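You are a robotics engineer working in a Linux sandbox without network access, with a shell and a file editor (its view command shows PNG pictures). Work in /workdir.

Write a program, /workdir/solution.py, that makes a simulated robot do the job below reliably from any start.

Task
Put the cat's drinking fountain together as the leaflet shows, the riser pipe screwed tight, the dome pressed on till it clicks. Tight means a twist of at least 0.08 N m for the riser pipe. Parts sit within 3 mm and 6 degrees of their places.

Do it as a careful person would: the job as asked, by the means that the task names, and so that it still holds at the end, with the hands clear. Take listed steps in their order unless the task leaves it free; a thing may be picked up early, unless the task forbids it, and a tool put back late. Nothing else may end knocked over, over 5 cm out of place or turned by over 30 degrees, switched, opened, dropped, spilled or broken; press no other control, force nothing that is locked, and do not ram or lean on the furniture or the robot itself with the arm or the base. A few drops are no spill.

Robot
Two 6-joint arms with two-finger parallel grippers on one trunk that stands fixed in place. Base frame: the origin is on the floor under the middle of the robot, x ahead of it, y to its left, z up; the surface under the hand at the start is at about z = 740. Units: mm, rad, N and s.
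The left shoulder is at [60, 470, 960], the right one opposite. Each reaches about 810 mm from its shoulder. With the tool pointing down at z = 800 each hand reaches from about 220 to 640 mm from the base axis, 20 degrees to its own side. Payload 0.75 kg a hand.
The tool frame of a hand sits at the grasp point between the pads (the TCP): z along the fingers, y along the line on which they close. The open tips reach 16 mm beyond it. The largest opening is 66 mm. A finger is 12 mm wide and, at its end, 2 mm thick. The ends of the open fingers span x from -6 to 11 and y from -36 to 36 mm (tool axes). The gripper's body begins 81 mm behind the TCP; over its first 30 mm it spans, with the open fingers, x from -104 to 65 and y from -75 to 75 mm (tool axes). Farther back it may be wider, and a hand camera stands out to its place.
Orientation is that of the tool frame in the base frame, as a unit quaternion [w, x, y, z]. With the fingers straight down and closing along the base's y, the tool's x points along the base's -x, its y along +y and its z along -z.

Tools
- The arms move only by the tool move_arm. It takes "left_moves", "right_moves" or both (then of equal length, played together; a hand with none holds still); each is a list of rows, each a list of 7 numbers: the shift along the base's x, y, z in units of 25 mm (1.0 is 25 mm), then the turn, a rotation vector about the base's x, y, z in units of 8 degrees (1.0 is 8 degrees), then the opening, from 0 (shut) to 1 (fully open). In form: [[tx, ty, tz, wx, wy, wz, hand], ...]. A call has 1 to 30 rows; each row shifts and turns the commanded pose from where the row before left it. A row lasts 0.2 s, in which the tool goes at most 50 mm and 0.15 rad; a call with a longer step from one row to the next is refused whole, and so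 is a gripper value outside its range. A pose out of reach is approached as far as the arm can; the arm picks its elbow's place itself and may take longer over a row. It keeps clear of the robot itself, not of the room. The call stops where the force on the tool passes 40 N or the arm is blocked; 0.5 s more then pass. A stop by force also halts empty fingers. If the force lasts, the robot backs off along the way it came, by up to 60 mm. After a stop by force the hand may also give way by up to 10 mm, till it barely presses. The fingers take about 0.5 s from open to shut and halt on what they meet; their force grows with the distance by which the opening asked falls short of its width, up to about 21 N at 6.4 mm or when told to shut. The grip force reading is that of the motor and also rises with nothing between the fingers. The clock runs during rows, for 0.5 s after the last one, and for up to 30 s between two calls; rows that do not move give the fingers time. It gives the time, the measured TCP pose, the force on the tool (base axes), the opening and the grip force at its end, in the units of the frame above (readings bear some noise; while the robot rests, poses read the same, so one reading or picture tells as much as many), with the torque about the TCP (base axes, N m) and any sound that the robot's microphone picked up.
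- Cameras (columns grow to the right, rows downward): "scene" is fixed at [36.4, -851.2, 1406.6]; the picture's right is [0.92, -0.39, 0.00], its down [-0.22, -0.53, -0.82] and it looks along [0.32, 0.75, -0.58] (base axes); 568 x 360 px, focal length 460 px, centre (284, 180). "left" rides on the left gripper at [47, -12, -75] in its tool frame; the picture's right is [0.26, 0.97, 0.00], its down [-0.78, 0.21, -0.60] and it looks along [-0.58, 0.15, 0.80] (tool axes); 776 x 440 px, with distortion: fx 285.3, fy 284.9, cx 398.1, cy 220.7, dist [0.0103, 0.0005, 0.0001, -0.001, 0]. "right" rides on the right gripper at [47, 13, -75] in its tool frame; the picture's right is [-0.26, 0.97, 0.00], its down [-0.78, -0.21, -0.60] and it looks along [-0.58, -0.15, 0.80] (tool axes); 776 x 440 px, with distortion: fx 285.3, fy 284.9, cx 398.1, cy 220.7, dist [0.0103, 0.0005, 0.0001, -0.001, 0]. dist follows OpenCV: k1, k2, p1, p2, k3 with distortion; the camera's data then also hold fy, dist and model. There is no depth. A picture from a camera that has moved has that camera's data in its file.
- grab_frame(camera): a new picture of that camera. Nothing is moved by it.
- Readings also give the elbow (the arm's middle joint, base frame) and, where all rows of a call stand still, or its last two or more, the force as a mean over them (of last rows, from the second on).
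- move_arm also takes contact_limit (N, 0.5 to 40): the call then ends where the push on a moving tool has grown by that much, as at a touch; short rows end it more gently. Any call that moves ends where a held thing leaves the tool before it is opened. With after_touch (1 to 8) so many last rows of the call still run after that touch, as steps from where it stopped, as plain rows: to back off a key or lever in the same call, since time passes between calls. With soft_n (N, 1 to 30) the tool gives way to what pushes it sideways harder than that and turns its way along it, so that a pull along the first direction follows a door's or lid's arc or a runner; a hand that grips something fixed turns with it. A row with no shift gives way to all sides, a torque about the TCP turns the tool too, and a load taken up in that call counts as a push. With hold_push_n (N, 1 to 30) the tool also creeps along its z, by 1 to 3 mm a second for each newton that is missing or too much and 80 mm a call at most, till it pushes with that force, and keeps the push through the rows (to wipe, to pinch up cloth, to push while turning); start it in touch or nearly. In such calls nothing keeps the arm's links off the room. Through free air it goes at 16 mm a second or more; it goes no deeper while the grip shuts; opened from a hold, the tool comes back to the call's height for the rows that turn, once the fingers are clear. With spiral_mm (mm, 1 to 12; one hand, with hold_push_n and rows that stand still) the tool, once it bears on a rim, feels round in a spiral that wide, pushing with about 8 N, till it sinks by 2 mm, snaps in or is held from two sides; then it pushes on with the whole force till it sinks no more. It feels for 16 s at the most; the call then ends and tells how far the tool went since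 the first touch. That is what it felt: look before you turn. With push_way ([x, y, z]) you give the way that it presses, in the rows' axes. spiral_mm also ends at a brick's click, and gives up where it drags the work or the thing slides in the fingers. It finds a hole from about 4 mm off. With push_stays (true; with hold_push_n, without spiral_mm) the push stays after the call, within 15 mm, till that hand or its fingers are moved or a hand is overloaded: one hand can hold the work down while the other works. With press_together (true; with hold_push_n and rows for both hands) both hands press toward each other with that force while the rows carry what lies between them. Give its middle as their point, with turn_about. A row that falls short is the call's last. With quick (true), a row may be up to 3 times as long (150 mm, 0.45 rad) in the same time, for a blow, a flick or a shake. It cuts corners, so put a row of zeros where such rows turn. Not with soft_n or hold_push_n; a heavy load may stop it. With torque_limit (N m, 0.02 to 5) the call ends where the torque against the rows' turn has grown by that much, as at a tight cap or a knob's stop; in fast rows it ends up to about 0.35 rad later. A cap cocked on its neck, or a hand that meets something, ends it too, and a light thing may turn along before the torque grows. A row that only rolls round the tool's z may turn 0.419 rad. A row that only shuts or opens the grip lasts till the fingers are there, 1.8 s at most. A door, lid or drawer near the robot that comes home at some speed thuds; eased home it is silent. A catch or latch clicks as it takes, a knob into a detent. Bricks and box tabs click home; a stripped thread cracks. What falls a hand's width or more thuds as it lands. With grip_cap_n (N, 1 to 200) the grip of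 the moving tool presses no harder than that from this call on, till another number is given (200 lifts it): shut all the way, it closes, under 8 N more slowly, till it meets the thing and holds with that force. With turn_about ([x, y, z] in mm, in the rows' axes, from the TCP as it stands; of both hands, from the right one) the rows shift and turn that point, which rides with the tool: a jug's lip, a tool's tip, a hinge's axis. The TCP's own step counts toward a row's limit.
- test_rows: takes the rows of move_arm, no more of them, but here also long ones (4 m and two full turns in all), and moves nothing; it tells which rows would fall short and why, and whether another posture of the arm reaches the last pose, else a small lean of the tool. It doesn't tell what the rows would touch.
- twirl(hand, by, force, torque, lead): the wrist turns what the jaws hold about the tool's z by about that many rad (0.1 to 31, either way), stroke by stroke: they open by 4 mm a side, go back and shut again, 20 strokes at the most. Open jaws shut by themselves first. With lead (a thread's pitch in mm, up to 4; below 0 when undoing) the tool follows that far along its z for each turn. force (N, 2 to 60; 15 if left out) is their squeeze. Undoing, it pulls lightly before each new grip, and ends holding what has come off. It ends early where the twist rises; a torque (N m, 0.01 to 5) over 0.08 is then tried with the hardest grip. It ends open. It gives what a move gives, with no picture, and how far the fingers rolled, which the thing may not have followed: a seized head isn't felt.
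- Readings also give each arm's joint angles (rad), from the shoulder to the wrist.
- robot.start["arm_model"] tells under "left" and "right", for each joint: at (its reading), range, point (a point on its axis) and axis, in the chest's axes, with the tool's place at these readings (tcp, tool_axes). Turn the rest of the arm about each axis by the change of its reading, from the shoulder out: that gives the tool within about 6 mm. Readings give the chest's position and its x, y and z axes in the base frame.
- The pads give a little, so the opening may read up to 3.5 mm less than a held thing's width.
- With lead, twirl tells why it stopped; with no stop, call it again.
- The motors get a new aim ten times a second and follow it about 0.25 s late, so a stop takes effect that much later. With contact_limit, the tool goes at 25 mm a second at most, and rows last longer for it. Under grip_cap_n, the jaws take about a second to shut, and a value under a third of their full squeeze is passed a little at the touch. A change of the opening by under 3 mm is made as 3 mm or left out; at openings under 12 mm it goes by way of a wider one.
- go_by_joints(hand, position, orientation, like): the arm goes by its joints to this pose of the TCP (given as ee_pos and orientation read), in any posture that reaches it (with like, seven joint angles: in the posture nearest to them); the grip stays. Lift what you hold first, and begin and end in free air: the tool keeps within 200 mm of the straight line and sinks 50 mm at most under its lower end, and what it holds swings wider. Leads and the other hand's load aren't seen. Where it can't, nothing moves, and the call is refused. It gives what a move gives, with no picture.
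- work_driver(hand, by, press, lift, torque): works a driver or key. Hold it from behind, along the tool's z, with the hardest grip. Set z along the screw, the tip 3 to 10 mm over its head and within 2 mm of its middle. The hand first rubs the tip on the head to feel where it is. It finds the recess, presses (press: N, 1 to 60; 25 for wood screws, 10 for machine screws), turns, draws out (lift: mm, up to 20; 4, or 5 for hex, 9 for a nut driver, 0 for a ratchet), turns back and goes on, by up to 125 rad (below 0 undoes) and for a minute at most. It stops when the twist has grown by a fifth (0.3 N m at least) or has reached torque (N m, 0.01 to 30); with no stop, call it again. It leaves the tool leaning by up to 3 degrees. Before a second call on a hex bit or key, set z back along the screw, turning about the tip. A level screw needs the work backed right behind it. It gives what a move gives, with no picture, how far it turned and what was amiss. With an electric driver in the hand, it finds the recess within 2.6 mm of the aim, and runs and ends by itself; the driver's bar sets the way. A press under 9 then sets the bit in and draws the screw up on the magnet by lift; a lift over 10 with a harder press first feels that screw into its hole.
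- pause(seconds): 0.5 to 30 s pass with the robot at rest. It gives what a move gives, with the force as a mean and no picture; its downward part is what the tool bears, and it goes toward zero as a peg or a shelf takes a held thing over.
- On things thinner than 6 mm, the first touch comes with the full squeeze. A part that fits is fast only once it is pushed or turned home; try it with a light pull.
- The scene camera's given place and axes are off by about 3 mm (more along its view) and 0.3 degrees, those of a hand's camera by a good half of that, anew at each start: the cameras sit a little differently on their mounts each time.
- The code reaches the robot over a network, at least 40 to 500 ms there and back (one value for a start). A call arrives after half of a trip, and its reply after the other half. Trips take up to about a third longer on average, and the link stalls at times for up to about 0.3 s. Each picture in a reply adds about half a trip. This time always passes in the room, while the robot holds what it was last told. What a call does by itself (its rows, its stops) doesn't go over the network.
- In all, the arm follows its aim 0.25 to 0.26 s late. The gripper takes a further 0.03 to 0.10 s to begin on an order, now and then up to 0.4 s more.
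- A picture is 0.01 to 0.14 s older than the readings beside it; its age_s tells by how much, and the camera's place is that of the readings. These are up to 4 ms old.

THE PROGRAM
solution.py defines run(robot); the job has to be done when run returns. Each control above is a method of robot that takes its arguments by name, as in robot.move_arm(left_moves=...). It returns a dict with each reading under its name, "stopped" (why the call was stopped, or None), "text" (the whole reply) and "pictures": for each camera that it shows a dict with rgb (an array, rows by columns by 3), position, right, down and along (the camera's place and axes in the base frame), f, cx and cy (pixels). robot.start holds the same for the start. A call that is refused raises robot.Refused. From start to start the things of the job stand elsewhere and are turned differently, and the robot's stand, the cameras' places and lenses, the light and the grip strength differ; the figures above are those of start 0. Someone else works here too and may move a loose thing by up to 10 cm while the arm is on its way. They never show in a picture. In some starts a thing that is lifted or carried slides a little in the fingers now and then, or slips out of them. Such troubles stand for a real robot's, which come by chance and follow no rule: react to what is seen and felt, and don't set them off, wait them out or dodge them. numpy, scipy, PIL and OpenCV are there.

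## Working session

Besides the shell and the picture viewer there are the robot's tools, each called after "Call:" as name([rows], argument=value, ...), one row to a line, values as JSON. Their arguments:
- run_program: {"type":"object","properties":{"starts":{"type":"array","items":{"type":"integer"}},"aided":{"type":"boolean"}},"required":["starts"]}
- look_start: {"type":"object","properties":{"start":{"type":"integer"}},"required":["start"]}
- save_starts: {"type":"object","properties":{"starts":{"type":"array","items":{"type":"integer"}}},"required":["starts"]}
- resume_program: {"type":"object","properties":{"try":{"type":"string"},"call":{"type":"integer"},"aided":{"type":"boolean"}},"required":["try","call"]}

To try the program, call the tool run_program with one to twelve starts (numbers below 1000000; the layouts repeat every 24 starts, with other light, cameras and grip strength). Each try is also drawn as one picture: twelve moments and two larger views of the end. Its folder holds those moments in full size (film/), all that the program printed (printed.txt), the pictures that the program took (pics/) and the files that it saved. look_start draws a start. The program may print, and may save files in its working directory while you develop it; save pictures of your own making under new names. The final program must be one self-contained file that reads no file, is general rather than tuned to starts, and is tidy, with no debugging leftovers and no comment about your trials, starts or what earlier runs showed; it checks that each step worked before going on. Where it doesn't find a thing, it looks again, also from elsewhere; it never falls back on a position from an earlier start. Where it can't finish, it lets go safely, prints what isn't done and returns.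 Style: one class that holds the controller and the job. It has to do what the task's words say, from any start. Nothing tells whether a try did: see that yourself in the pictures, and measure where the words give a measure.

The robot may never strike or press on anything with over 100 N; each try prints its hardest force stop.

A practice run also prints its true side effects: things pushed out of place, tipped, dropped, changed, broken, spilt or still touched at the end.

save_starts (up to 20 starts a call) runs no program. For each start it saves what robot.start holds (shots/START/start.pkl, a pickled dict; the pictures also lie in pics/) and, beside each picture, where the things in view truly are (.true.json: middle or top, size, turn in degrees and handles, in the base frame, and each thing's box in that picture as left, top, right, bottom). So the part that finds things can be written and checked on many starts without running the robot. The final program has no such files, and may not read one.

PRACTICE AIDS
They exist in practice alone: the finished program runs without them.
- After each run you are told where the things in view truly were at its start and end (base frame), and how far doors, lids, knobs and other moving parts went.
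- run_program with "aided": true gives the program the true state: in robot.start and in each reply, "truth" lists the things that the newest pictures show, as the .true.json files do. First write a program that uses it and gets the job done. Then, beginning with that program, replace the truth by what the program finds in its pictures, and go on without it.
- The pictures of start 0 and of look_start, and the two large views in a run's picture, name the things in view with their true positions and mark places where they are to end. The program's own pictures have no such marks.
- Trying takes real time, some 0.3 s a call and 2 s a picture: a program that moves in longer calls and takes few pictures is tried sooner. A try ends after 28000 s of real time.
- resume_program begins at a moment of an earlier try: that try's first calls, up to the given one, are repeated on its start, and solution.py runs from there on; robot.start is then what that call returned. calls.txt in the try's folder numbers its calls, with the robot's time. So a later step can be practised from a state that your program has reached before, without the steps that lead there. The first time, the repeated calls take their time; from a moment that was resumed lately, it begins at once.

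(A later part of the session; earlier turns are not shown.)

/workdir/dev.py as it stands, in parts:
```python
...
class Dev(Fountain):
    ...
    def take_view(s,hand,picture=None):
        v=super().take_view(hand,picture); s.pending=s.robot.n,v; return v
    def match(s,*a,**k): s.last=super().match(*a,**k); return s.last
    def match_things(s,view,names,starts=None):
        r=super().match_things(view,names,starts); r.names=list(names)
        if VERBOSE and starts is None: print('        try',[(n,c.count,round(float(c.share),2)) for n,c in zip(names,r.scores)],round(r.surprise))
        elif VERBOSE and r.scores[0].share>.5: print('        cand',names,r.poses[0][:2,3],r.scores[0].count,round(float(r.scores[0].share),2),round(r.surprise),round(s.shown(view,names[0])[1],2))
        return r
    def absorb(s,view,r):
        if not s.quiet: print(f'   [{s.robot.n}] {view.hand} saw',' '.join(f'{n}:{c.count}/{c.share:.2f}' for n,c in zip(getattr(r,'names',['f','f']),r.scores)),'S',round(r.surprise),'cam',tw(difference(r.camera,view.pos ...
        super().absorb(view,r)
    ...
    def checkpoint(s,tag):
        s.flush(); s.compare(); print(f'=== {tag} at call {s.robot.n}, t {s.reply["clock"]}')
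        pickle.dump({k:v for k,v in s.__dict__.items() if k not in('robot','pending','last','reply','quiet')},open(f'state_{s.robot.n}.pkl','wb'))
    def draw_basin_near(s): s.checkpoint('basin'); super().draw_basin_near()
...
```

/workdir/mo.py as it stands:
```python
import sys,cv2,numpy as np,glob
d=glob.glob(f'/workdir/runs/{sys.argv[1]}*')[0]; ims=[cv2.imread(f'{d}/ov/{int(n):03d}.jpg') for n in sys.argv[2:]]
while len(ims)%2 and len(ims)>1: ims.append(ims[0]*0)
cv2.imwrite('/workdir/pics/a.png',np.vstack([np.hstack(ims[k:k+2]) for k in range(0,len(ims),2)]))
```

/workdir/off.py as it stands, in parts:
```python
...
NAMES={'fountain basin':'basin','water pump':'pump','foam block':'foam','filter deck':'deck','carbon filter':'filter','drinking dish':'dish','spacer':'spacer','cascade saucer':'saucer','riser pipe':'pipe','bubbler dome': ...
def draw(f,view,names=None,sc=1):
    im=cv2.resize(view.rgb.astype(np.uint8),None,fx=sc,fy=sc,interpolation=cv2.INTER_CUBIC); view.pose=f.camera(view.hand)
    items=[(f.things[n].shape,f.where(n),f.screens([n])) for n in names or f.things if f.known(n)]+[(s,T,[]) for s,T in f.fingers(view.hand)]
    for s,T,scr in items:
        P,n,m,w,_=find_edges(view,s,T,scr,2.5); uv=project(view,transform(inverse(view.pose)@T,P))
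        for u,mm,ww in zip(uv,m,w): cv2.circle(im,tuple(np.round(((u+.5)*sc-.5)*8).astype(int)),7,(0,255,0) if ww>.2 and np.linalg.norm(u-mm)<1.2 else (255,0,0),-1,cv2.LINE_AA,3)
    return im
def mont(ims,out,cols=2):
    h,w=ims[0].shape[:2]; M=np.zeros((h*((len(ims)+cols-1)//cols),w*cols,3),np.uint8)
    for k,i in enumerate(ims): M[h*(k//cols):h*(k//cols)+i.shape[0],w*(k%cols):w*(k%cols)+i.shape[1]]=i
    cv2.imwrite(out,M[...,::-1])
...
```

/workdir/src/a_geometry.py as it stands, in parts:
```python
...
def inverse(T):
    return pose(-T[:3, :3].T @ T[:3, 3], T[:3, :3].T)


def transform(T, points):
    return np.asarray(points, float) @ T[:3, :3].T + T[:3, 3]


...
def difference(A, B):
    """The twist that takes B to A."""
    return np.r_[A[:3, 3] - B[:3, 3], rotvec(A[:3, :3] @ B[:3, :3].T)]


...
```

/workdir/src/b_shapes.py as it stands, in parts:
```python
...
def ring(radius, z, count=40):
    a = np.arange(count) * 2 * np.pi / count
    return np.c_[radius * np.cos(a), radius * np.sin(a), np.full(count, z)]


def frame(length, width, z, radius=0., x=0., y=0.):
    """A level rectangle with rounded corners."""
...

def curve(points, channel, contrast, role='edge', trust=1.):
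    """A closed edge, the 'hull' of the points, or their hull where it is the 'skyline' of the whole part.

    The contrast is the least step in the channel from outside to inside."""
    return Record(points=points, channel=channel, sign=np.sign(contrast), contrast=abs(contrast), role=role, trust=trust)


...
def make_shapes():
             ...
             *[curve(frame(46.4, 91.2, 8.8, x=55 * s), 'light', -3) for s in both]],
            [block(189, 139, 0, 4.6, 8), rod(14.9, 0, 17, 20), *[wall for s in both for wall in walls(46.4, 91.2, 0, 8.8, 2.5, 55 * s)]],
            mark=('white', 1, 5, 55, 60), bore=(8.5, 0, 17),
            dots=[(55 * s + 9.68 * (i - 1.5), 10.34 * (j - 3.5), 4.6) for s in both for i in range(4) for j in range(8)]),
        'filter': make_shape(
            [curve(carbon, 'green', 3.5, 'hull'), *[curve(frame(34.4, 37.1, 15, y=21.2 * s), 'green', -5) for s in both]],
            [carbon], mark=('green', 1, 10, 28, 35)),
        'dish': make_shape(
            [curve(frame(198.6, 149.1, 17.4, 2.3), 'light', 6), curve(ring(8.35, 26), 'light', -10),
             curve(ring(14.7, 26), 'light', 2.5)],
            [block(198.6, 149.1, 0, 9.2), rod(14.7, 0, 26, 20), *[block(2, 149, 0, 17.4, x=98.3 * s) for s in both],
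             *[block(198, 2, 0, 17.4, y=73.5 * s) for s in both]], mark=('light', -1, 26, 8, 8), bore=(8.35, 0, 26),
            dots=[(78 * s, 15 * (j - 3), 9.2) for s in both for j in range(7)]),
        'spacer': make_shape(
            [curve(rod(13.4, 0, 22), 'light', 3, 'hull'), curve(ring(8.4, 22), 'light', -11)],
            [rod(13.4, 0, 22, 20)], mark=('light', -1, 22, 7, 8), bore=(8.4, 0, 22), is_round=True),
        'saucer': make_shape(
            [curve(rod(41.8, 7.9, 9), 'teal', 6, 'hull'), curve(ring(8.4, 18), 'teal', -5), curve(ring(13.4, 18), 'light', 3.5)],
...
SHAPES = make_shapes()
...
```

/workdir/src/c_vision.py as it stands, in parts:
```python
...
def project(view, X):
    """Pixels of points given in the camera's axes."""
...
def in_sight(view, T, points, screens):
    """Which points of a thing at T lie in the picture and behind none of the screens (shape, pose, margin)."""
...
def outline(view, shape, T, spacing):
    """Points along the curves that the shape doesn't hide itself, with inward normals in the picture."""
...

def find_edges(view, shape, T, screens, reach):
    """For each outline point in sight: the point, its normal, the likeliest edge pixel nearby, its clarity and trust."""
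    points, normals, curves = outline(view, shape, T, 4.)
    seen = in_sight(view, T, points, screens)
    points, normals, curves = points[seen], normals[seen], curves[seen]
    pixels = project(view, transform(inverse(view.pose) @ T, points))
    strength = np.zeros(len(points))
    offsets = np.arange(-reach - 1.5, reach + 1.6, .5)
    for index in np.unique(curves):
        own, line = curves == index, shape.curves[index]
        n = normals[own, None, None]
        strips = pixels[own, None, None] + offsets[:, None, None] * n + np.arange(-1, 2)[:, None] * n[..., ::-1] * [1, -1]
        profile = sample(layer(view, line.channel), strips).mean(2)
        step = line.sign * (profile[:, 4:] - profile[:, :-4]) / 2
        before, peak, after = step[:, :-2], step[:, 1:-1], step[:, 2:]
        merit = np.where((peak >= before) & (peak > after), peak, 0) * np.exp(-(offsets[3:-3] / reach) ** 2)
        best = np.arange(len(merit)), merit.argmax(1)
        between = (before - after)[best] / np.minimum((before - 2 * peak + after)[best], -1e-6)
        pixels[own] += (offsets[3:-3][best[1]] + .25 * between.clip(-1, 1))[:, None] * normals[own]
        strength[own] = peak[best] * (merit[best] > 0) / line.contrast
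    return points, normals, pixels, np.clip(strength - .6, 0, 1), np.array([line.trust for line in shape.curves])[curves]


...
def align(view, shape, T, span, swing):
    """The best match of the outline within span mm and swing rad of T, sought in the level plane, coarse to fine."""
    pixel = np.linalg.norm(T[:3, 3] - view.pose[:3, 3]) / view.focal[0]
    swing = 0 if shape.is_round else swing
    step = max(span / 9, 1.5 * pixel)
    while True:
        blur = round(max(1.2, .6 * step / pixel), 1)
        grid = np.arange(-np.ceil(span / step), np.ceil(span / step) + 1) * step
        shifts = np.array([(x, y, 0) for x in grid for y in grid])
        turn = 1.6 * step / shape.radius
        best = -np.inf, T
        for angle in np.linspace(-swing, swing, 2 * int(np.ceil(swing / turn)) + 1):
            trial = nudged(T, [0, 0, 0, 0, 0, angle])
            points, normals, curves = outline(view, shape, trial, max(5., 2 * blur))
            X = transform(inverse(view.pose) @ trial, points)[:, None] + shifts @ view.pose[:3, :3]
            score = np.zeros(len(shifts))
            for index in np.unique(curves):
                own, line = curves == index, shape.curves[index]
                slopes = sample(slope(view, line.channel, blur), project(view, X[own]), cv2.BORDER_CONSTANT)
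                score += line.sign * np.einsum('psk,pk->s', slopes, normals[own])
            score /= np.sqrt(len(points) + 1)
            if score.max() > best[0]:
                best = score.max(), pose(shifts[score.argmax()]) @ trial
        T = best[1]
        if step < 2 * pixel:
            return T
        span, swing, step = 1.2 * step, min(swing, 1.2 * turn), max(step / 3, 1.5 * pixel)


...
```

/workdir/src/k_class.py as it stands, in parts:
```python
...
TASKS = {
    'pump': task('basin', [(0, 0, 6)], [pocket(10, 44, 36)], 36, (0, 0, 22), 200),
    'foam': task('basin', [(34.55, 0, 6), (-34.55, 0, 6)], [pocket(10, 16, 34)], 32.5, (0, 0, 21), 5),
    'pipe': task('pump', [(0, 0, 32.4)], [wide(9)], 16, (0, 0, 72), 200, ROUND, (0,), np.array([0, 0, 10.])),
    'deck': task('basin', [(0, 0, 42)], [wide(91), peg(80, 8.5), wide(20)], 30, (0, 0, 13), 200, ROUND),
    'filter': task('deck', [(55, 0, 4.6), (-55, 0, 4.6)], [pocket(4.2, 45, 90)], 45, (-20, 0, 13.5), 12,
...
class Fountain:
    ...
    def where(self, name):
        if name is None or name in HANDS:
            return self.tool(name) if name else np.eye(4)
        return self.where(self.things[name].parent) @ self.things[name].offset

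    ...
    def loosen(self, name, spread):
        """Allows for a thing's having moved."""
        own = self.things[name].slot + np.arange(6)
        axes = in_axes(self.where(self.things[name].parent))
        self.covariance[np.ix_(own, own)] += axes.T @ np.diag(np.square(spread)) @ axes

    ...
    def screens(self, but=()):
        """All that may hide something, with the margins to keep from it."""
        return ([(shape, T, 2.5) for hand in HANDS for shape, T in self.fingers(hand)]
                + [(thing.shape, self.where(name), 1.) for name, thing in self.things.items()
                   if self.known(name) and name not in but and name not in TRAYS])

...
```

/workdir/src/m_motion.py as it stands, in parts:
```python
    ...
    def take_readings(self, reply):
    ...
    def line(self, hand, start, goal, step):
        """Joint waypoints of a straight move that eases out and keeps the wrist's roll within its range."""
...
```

```bash
cd /workdir; sed -n '/=== filter 1/,$p' runs/026*/printed.txt | cut -c1-170; ls runs/026*/ov; cat > tt.py <<'E'
from off import *
st,log=pickle.load(open(glob.glob(f'runs/{sys.argv[1]}*/log.pkl')[0],'rb'))
for n,name,k,r in log:
    if name=='grab_frame' and n>=int(sys.argv[2]):
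        print(n,[(NAMES.get(t['name']),t['centre'],t['foot_top_z'],t['yaw'],t['tilt']) for t in r['truth'] if NAMES.get(t['name']) in sys.argv[3:]])
E
python tt.py 026 290 dish; python mo.py 026 292 296 301 303
```

```text
=== filter 1 at call 241, t 433.4
   plan filter 1 left cost 71 lean 0.26 seat [55.   0.   4.6] 3.14 room 50 2.2
   [242] left at [288.4 177.2 807.4] miss [ 0.5  2.2 -1.7  0.5  0.2  0. ] gap 66.1 F [1.7, -1.0, 2.6] t 438.7 
   [243] left saw filter 1:243/1.00 S 1 cam [-0.1  0.2 -0.2  0.  -0.   0. ]
   [244] left at [287.  175.9 777.5] miss [-0.6  1.3 -1.2  0.4 -0.4  0.1] gap 60.9 F [2.8, -0.4, 3.9] t 440.4 
   [245] left saw filter 1:277/1.00 S 0 cam [-0.   0.  -0.1 -0.  -0.   0. ]
   [246] left at [287.7 173.2 763.9] miss [ 0.1 -1.1 -0.9  0.4  0.1  0.1] gap 60.9 F [-5.1, 3.2, 2.8] t 442.3 
   [247] left grip 0 gap 44.4 10.4
   [248] left at [287.8 172.3 790.7] miss [-0.1 -0.7  1.8 -0.1  0.2 -0.2] gap 44.4 F [-0.4, 1.1, -4.9] t 445.7 
   [249] left at [286.6 172.1 821.8] miss [-1.1 -0.1  1.  -0.1  0.2 -0.3] gap 44.4 F [-1.1, 0.5, -4.3] t 447.4 
   [250] left saw filter 1:272/0.99 S 0 cam [ 0. -0.  0. -0. -0.  0.]
      truth pipe [295.0, -33.0, 826.0] [778.0, 873.0] 141.0 0 err [4.8 0.5 1.1] 87.1
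      truth deck [296.0, -33.0, 790.0] [782.0, 799.0] -102.0 0 err [4.5 0.3 0.6] 0.3
      truth filter 1 [272.0, 159.0, 805.0] [798.0, 813.0] 142.0 0 err [ 3.4 -1.   0.7] 0.4
=== put filter 1 at call 250, t 447.4
   [251] left at [328.2  16.5 833.1] miss [-1.  -0.7 -1.4 -0.2 -0.2  0. ] gap 44.4 F [2.2, -2.4, 1.3] t 452.7 
   [252] left saw deck:185/0.81 filter 1:272/1.00 S 5 cam [ 0.   0.5  0.1 -0.   0.1 -0.1]
    tuck filter 1 4.2 0
   [253] left at [329.9  16.6 826. ] miss [-0.4 -0.2 -0.9  0.1  0.  -0. ] gap 44.4 F [6.1, -10.4, -2.2] t 454.9 
   [254] left saw deck:180/0.84 filter 1:272/1.00 S 1 cam [ 0.1  0.1 -0.2 -0.   0.   0. ]
   [255] left at [330.   16.9 818.7] miss [-0.1  0.1  1.4  0.  -0.1  0.1] gap 44.4 F [1.1, -1.9, 2.3] t 457.2 
   [256] left at [326.4  21.8 817. ] miss [-1.4  1.7 -0.3  0.2  0.2  0. ] gap 44.4 F [7.7, -11.3, -2.8] t 458.9 
   [257] left at [326.8  18.7 811.3] miss [-1.9  2.2  0.9  0.2  0.   0. ] gap 44.4 F [-4.6, 8.0, 2.5] t 460.9 
   [258] left at [328.7  15.2 810.1] miss [-0.2 -1.5  2.6 -0.3 -0.1 -0. ] gap 44.4 F [-2.3, 2.3, 5.0] t 462.5 
   [259] left saw basin:64/0.59 deck:129/0.87 filter 1:238/0.98 S 8 cam [-0.1  0.6 -0.  -0.  -0.  -0. ]
      filter 1 off seat [-0.7 -0.2 -0.2 -0.2  0.   0.1]
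   [260] left at [328.7  15.7 810.2] miss [-0.6  0.   2.6 -0.2 -0.1  0. ] gap 44.4 F [-1.8, 3.2, 5.0] t 464.1 
   [261] left grip 52 gap 52.2 0.1
   [262] left at [328.8  16.7 853.1] miss [-0.6  0.7 -0.2  0.2  0.1  0. ] gap 52.2 F [0.4, 1.6, -3.7] t 467.0 
   [263] left at [328.7  17.3 878.6] miss [-0.1  0.6  0.5 -0.1 -0.1  0.2] gap 66.1 F [0.4, 1.1, -3.4] t 468.4 
   [264] left saw basin:118/0.61 deck:260/0.97 filter 1:200/1.00 pipe:17/1.00 S 6 cam [ 0.1 -0.   0.1 -0.  -0.   0. ]
      filter 1 off seat [-0.6 -0.1 -0.2 -0.1 -0.3  0.2]
      truth deck [296.0, -34.0, 790.0] [782.0, 799.0] -102.0 0 err [4.3 0.1 0.7] 0.1
      truth filter 1 [307.0, 20.0, 794.0] [786.0, 801.0] 78.0 0 err [ 4.1 -0.1  1.3] 0.3
      truth filter 2 [452.0, 300.0, 751.0] [744.0, 759.0] -93.0 0 err [2.6 1.1 0.5] 0.3
=== filter 2 at call 264, t 468.4
   plan filter 2 left cost 74 lean 0.26 seat [-55.    0.    4.6] 0.0 room 50 1.1
   [266] left at [438.1 301.8 813.8] miss [ 2.3  0.4  0.1 -0.2  0.   0.3] gap 66.1 F [1.1, 0.4, 2.9] t 477.6 
   [267] left saw filter 2:245/1.00 S 1 cam [ 0.1 -0.1 -0.4 -0.  -0.  -0. ]
   [268] left at [436.  302.3 783.2] miss [ 0.5  0.2  0.4 -0.4  0.  -0.1] gap 60.9 F [2.6, 0.7, 2.6] t 479.6 
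   [269] left saw filter 2:277/1.00 S 1 cam [-0.1  0.  -0.2 -0.  -0.  -0. ]
   [270] left at [437.1 301.3 770.4] miss [ 1.5 -0.8  1.6 -0.3 -0.5 -0.4] gap 60.9 F [-2.1, 2.3, 2.4] t 481.6 
   [271] left at [436.  301.8 768.6] miss [ 0.4 -0.2 -0.1  0.  -0.1 -0.4] gap 60.9 F [-2.1, 1.6, 1.8] t 482.9 
   [272] left grip 0 gap 44.4 12.0
   [273] left at [434.7 299.7 793.6] miss [ 0.1 -1.8  0.8 -0.5  0.1  0.1] gap 44.1 F [-0.7, 1.0, -4.2] t 486.4 
   [274] left at [434.3 298.2 824. ] miss [-0.6 -1.5  0.3 -0.5  0.2 -0.2] gap 44.1 F [-0.8, 1.0, -4.7] t 488.2 
   [275] left saw filter 2:267/1.00 S 0 cam [-0. -0.  0. -0. -0. -0.]
      truth deck [296.0, -34.0, 790.0] [782.0, 799.0] -102.0 0 err [4.3 0.1 0.7] 0.1
      truth filter 1 [307.0, 20.0, 794.0] [786.0, 801.0] 78.0 0 err [ 4.1 -0.2  1.3] 0.3
      truth filter 2 [452.0, 296.0, 807.0] [800.0, 815.0] -93.0 1 err [1.9 0.9 0.6] 0.6
=== put filter 2 at call 275, t 488.2
   [276] left at [267.1 -82.6 837.5] miss [-2.3  0.8  2.7  0.1 -0.1  0.3] gap 44.4 F [1.0, -2.5, 2.0] t 494.0 
   [277] left saw filter 1:75/0.99 filter 2:262/1.00 S 13 cam [-0.2  0.2  0.2  0.  -0.   0. ]
    tuck filter 2 4.2 0
   [278] left at [269.4 -83.2 824.4] miss [-0.9  1.  -0.3 -0.1 -0.1  0. ] gap 44.4 F [-1.5, 12.3, -0.2] t 496.3 
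   [279] left saw deck:81/0.72 filter 1:83/0.99 filter 2:262/0.98 S 4 cam [ 0.1 -0.2  0.3  0.   0.   0. ]
   [280] left at [269.7 -81.8 814.9] miss [-0.2  2.  -0.1  0.  -0.2  0.3] gap 44.4 F [-2.9, 10.1, 4.7] t 498.7 
   [281] left at [264.4 -85.7 814.9] miss [-2.2  0.3 -0.1 -0.1 -0.2 -0. ] gap 44.4 F [-1.2, 13.6, 0.9] t 500.4 
   [282] left at [266.3 -83.9 811.7] miss [-2.4 -0.6  1.3  0.1 -0.2  0. ] gap 44.4 F [3.1, -10.4, -0.7] t 502.6 
   [283] left at [266.9 -83.9 811. ] miss [-1.8 -0.6  3.4 -0.2 -0.2 -0. ] gap 44.4 F [-1.5, -2.4, 6.5] t 504.2 
   [284] left saw filter 1:31/1.00 filter 2:226/0.98 S 3 cam [ 0.3 -0.1  0.2  0.   0.  -0. ]
      filter 2 off seat [-1.2 -0.6  0.5 -0.1 -0.5 -0.1]
   [285] left at [267.2 -83.9 810.8] miss [-1.2 -0.8  3.2 -0.2 -0.5 -0.2] gap 44.4 F [-2.7, 6.1, 6.5] t 506.0 
   [286] left grip 52 gap 52.5 0.0
   [287] left at [266.7 -81.  853.9] miss [-0.4  2.6 -1.6  0.1 -0.   0.1] gap 52.2 F [-0.9, 0.2, -3.6] t 509.0 
   [288] left at [266.  -81.2 876.1] miss [-0.7 -0.1 -2.7  0.6  0.3 -0.2] gap 66.1 F [0.1, 0.9, -4.3] t 510.4 
   [289] left saw basin:106/0.65 filter 1:91/0.99 filter 2:197/0.99 pipe:17/1.00 S 6 cam [-0.   0.  -0.2 -0.  -0.  -0. ]
      filter 2 off seat [-0.9 -0.2  0.  -0.2 -0.6 -0.1]
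      truth filter 1 [306.0, 20.0, 794.0] [786.0, 801.0] 78.0 0 err [ 4.6 -0.2  1. ] 0.3
      truth filter 2 [282.0, -88.0, 794.0] [786.0, 802.0] -102.0 1 err [5.6 0.1 1. ] -0.1
      truth dish [600.0, -373.0, 757.0] [744.0, 770.0] -90.0 0 err [6.1 1.8 0.4] 0.2
=== dish at call 289, t 510.4
   plan dish right cost 21 lean 0.0 seat [ 0.  0. 62.] 0.0 room 50 9.3
   [290] left at [287.  398.7 990.3] miss [-2.7 -1.3  0.5 -0.1 -0.7 -0.2] gap 66.1 F [4.5, -1.9, 1.4] t 515.7 
   [291] right at [303.4 -31.5 914.2] miss [ 2.4 -1.4  2.4  0.3 -0.4 -0.3] gap 66.1 F [0.5, 1.0, 3.4] t 519.7 
   [292] right saw basin:116/0.70 deck:136/0.99 filter 1:118/1.00 filter 2:84/1.00 pipe:41/1.00 S 10 cam [-0.2 -0.5 -0.2  0.  -0.1  0. ]
   plan dish right cost 21 lean 0.0 seat [ 0.  0. 62.] 0.0 room 50 9.2
   [293] right at [ 609.  -366.5  821.5] miss [ 2.1  0.8  2.9  0.1 -0.4 -0.4] gap 66.1 F [1.4, -1.3, 2.5] t 525.9 
   [294] right saw dish:189/0.93 saucer:18/1.00 S 4 cam [ 0.3  0.1 -0.6 -0.1 -0.1 -0. ]
   [295] right at [ 607.5 -366.3  787.5] miss [ 0.8  1.2 -0.   0.1  0.1 -0.1] gap 44.9 F [0.6, 1.2, 2.0] t 527.9 
   [296] right saw dish:182/0.74 S 2 cam [-0.   0.  -0.2 -0.   0.   0. ]
   [297] right at [ 607.1 -366.4  773.4] miss [ 0.2  0.9 -0.1  0.1  0.3  0. ] gap 44.9 F [-1.6, 0.0, 2.6] t 529.9 
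   [298] right grip 0 gap 29.6 20.6
   [299] right at [ 606.  -366.2  790.3] miss [-0.7  0.1 -6.5 -0.1  0.8 -0. ] gap 29.6 F [2.5, 0.4, -6.3] t 533.3 
   [300] right at [ 605.1 -366.   813.3] miss [-0.9  0.1 -6.9 -0.2  1.2 -0. ] gap 29.6 F [0.5, 0.9, -5.8] t 535.1 
   [301] right saw saucer:23/1.00 S 0 cam [ 0.1 -0.  -0.1 -0.  -0.  -0. ]
      truth filter 1 [306.0, 20.0, 794.0] [786.0, 801.0] 78.0 0 err [4.5 0.1 1. ] 0.2
      truth filter 2 [282.0, -88.0, 794.0] [786.0, 802.0] -102.0 1 err [5.5 0.4 1. ] -0.1
      truth dish [598.0, -373.0, 799.0] [783.0, 815.0] -90.0 2 err [4.7 2.2 3. ] 0.1
=== put dish at call 301, t 535.1
   [302] right at [298.2 -30.1 913.7] miss [-3.  -1.1 -7.1 -0.2  0.9  0. ] gap 29.6 F [-0.7, -0.3, 0.4] t 541.7 
   [304] right grip 36.4 gap 36.5 0.0
   [305] right at [297.3 -30.1 951.5] miss [-1.1 -0.4 -6.9 -0.4  0.5  0.1] gap 36.5 F [0.8, -0.7, -4.5] t 546.0 
   [306] right at [296.7 -30.8 974.6] miss [-0.6 -0.7 -1.8 -0.3  0.3 -0.2] gap 65.5 F [-0.3, 1.1, -3.4] t 547.3 
Traceback (most recent call last):
  File "solution.py", line 1415, in run
    try: f.work()
         ~~~~~~^^
  File "solution.py", line 1328, in work
    self.install(name)
    ~~~~~~~~~~~~^^^^^^
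  File "solution.py", line 1407, in install
    super().install(name)
    ~~~~~~~~~~~~~~~^^^^^^
  File "solution.py", line 1318, in install
    raise RuntimeError(f"I can't fit the {name}")
RuntimeError: I can't fit the dish
      truth filter 1 [307.0, 21.0, 794.0] [786.0, 801.0] 78.0 0 err [ 3.5 -0.9  1. ] 0.2
      truth filter 2 [283.0, -87.0, 794.0] [786.0, 802.0] -102.0 1 err [ 4.5 -0.6  1. ] -0.1
      truth dish [295.0, -33.0, 809.0] [796.0, 822.0] -102.0 0 err [ 1.3 -0.6 90.1] -0.2
=== end at call 307, t 547.3
[ 27.5  -1.9  -2.8 -60.9  -1.  -22.7   0.    0.2  -0.3   5.1   0.1   0.   -0.    2.2  -1.3   1.9  -0.   -1.8   0.    0.    0.   -0.   -0.   -0. ] [ 1.9 -5.1  2.7  0.6 -1.
[ -4.5  -9.9   8.1  19.7 -35.6 -53.7   0.    0.3   0.9   6.8   1.    0.   -1.    0.6   0.6   1.   -1.9   0.6   0.   -0.   -0.1  -0.1  -0.1  -0. ] [-0.6 -6.6 -7.6 -8.4  7.
243.jpg
245.jpg
250.jpg
252.jpg
254.jpg
259.jpg
264.jpg
267.jpg
269.jpg
275.jpg
277.jpg
279.jpg
284.jpg
289.jpg
292.jpg
294.jpg
296.jpg
301.jpg
303.jpg
307.jpg
292 [('dish', [600.0, -373.0, 757.0], [744.0, 770.0], -90.0, 0)]
294 [('dish', [600.0, -373.0, 757.0], [744.0, 770.0], -90.0, 0)]
296 [('dish', [600.0, -373.0, 757.0], [744.0, 770.0], -90.0, 0)]
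301 [('dish', [598.0, -373.0, 799.0], [783.0, 815.0], -90.0, 2)]
303 [('dish', [292.0, -34.0, 900.0], [886.0, 914.0], -102.0, 1)]
307 [('dish', [295.0, -33.0, 809.0], [796.0, 822.0], -102.0, 0)]
```

View /workdir/pics/a.png

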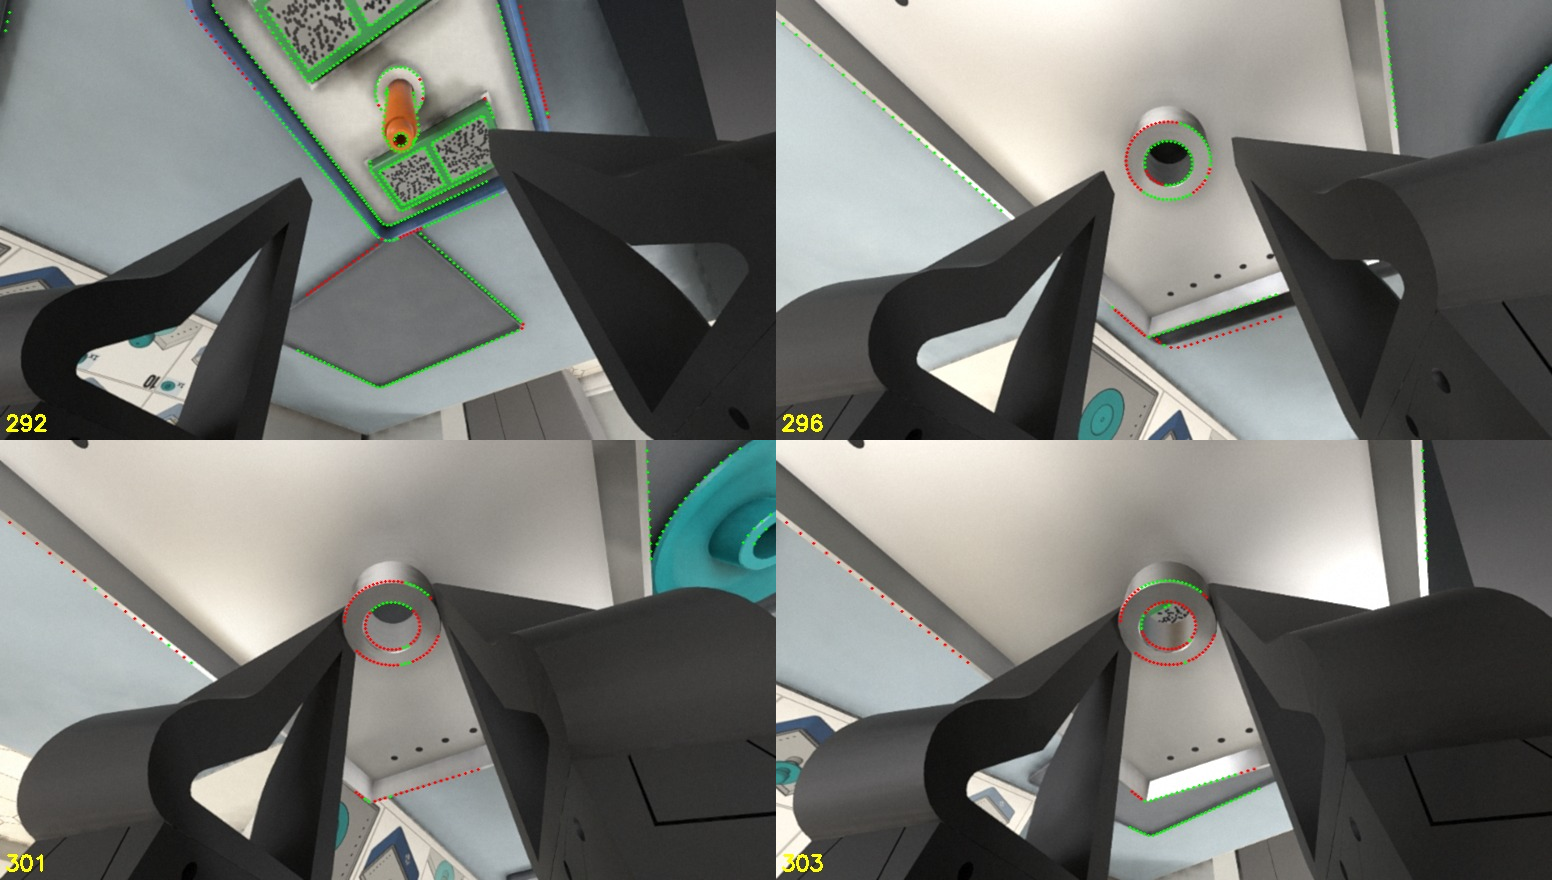

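```bash
cd /workdir; ls runs/026*/pics | tail -20; python - <<'E'
import cv2,glob,numpy as np
fs=sorted(glob.glob('/workdir/runs/026*/pics/*right.png'))
print(fs[-6:])
ims=[cv2.imread(f) for f in fs[-5:]]
cv2.imwrite('/workdir/pics/a.png',np.vstack([np.hstack([ims[0],ims[2]]),np.hstack([ims[3],ims[4]])]))
E
```

```text
325_left.json
325_left.png
327_left.json
327_left.png
333_left.json
333_left.png
338_left.json
338_left.png
341_right.json
341_right.png
343_right.json
343_right.png
346_right.json
346_right.png
351_right.json
351_right.png
353_right.json
353_right.png
357_right.json
357_right.png
['/workdir/runs/026_start0/pics/341_right.png', '/workdir/runs/026_start0/pics/343_right.png', '/workdir/runs/026_start0/pics/346_right.png', '/workdir/runs/026_start0/pics/351_right.png', '/workdir/runs/026_start0/pics/353_right.png', '/workdir/runs/026_start0/pics/357_right.png']
```

View /workdir/pics/a.png

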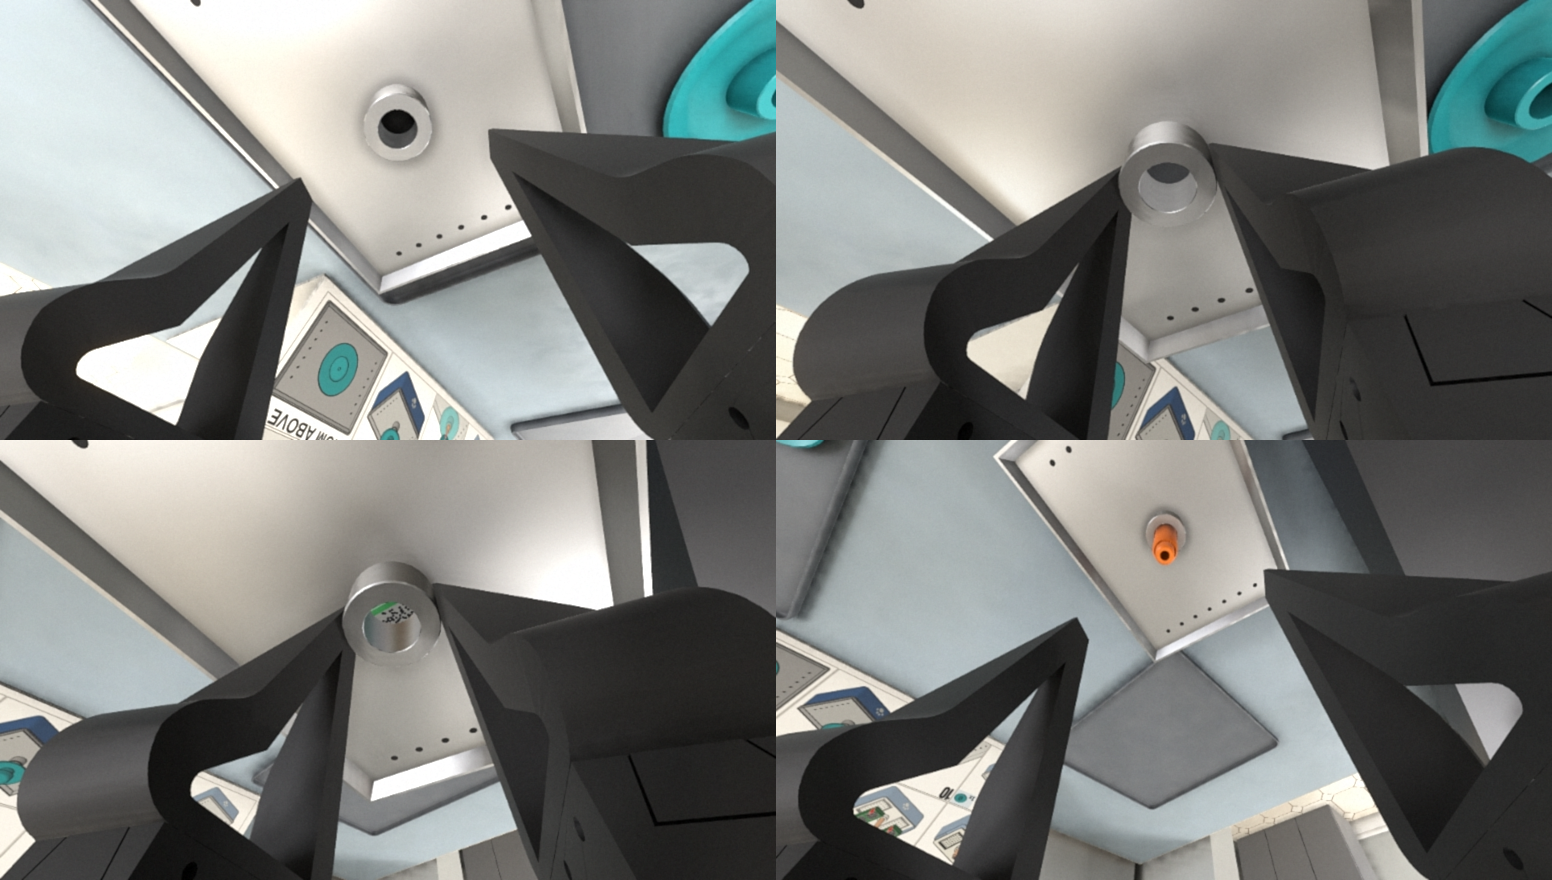

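```bash
cd /workdir; df -h . | tail -1; du -sh runs; python - <<'E'
p='dev.py'; s=open(p).read()
s=s.replace("v=super().take_view(hand,picture); s.pending=s.robot.n,v; return v",
"""v=super().take_view(hand,picture); s.pending=s.robot.n,v; os.makedirs('st',exist_ok=True); s.dump(f'st/{s.robot.n:03d}.pkl'); return v
    def dump(s,fn):
        d={k:v for k,v in s.__dict__.items() if k not in('robot','pending','last','reply','quiet')}
        d['things']={n:Record(**{k:v for k,v in t.__dict__.items() if k not in('shape','task')}) for n,t in s.things.items()}
        pickle.dump(d,open(fn,'wb'))""")
s=s.replace("pickle.dump({k:v for k,v in s.__dict__.items() if k not in('robot','pending','last','reply','quiet')},open(f'state_{s.robot.n}.pkl','wb'))","s.dump(f'state_{s.robot.n}.pkl')")
open(p,'w').write(s)
open('off.py','a').write('''
_logs={}
def load(run,call,state=None):
    """belief and view at a grab_frame call"""
    d=glob.glob(f'/workdir/runs/{run}*')[0]
    if d not in _logs: _logs[d]=pickle.load(open(d+'/log.pkl','rb'))
    st,log=_logs[d]; grabs=[e for e in log if e[1]=='grab_frame']
    k=[e[0] for e in grabs].index(call); files=sorted([f for f in glob.glob(d+'/pics/*.png') if not f.split('/')[-1].startswith('000')],key=lambda f:int(f.split('/')[-1].split('_')[0]))
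    hand=grabs[k][2]['camera']; pic=dict(grabs[k][3]['pictures'][hand]); fn=files[k-len(grabs)]; assert hand in fn
    pic['rgb']=cv2.imread(fn)[...,::-1]
    f=Fountain.__new__(Fountain); f.__dict__.update(pickle.load(open(d+(f'/state_{state}.pkl' if state else f'/st/{call:03d}.pkl'),'rb')))
    for n,t in f.things.items(): t.shape=SHAPES[n.split()[0]]; t.task=TASKS.get(n.split()[0])
    if state: f.take_readings([e for e in log if e[0]<call and e[1]!='grab_frame'][-1][3])
    f.truth=grabs[k][3].get('truth')
    return f,f.take_view(hand,pic)
def tw(t): return np.r_[t[:3], np.degrees(t[3:])]
''')
p='src/b_shapes.py'; s=open(p).read()
s=s.replace('''def curve(points, channel, contrast, role='edge', trust=1.):''','''def curve(points, channel, contrast, role='edge', trust=1., signed=True):''')
s=s.replace("sign=np.sign(contrast), contrast","sign=signed * np.sign(contrast), contrast")
s=s.replace('''            [curve(frame(198.6, 149.1, 17.4, 2.3), 'light', 6), curve(ring(8.35, 26), 'light', -10),
             curve(ring(14.7, 26), 'light', 2.5)],''','''            [curve(points, 'light', 3, signed=False) for points in
             (frame(200, 150, 17), frame(196, 146, 17), frame(196, 146, 9), ring(8.5, 26), ring(15, 26))],''')
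open(p,'w').write(s)
p='src/c_vision.py'; s=open(p).read()
s=s.replace('''        step = line.sign * (profile[:, 4:] - profile[:, :-4]) / 2
''','''        step = signed(line, profile[:, 4:] - profile[:, :-4]) / 2
''')
s=s.replace("score += line.sign * np.einsum('psk,pk->s', slopes, normals[own])","score += signed(line, np.einsum('psk,pk->ps', slopes, normals[own])).sum(0)")
s=s.replace('''def find_edges(''','''def signed(line, steps):
    return line.sign * steps if line.sign else np.abs(steps)


def find_edges(''')
open(p,'w').write(s)
E
cat > t10.py <<'E'
from off import *
ims=[]
for call,state in ((294,289),(296,289),(301,301),(303,301)):
    f,v=load('026',call,state)
    if call<300: f.loosen('dish',[3,3,1,0,0,.03])
    r=f.match_things(v,['dish']); print(call,r.scores,r.surprise,tw(difference(r.poses[0],f.where('dish'))))
    f.absorb(v,r); ims.append(draw(f,v,['dish'],2))
    s=SHAPES['dish']; T=f.where('dish')
    P,n,c=outline(v,s,T,4.); seen=in_sight(v,T,P,f.screens(['dish'])); c=c[seen]
    P,n,m,w,_=find_edges(v,s,T,f.screens(['dish']),2.5); X=transform(inverse(v.pose)@T,P); e=((m-project(v,X))*n).sum(1)
    for k in np.unique(c): print('  ',k,(c==k).sum(),(w[c==k]>.2).sum(),np.round(np.percentile(e[(c==k)&(w>.2)],[10,50,90]),2).tolist())
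mont(ims[:4:2],'pics/a.png',1); mont(ims[1:4:2],'pics/b.png',1)
E
OMP_NUM_THREADS=1 python t10.py
```

```text
/dev/vda        252G  2.1G   80G   3% /
537M	runs
294 [namespace(count=369, share=np.float64(0.6720867208672087))] 1.3214978424972736 [-0.6  0.4  0.1  0.2  0.1  0.2]
   0 104 104 [-0.37, -0.13, 0.16]
   1 105 90 [-2.54, 0.29, 0.6]
   2 77 21 [1.38, 1.95, 2.52]
   3 27 27 [-0.89, -0.48, 0.19]
   4 48 48 [-0.82, 0.26, 0.93]
296 [namespace(count=322, share=np.float64(0.7111801242236024))] 1.5752094809599961 [-0.1  0.7  0.4  0.2  0.1  0.1]
   0 78 77 [-0.55, -0.22, 0.72]
   1 80 74 [-2.4, 0.06, 0.48]
   2 59 10 [0.5, 2.03, 2.42]
   3 35 35 [-1.25, -0.72, 0.44]
   4 62 61 [-0.65, 0.51, 1.19]
301 [namespace(count=269, share=np.float64(0.3382899628252788))] 2.3294773222842213 [  0.3 -16.   -0.    0.1  -0.3   0. ]
   0 53 49 [-0.43, -0.19, 2.42]
   1 54 51 [-0.12, 0.16, 0.39]Traceback (most recent call last):
  File "/workdir/t10.py", line 11, in <module>
    for k in np.unique(c): print('  ',k,(c==k).sum(),(w[c==k]>.2).sum(),np.round(np.percentile(e[(c==k)&(w>.2)],[10,50,90]),2).tolist())
                                                                                 ~~~~~~~~~~~~~^^^^^^^^^^^^^^^^^^^^^^^^^^^^^
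    return _quantile_unchecked(
        a, q, axis, out, overwrite_input, method, keepdims, weights)
    return _ureduce(a,
                    func=_quantile_ureduce_func,
    ...<5 lines>...
                    overwrite_input=overwrite_input,
                    method=method)
    r = func(a, **kwargs)
    result = _quantile(arr,
                       quantiles=q,
    ...<2 lines>...
                       out=out,
                       weights=wgt)
    slices_having_nans = np.isnan(arr[-1, ...])
                                  ~~~^^^^^^^^^
IndexError: index -1 is out of bounds for axis 0 with size 0
```

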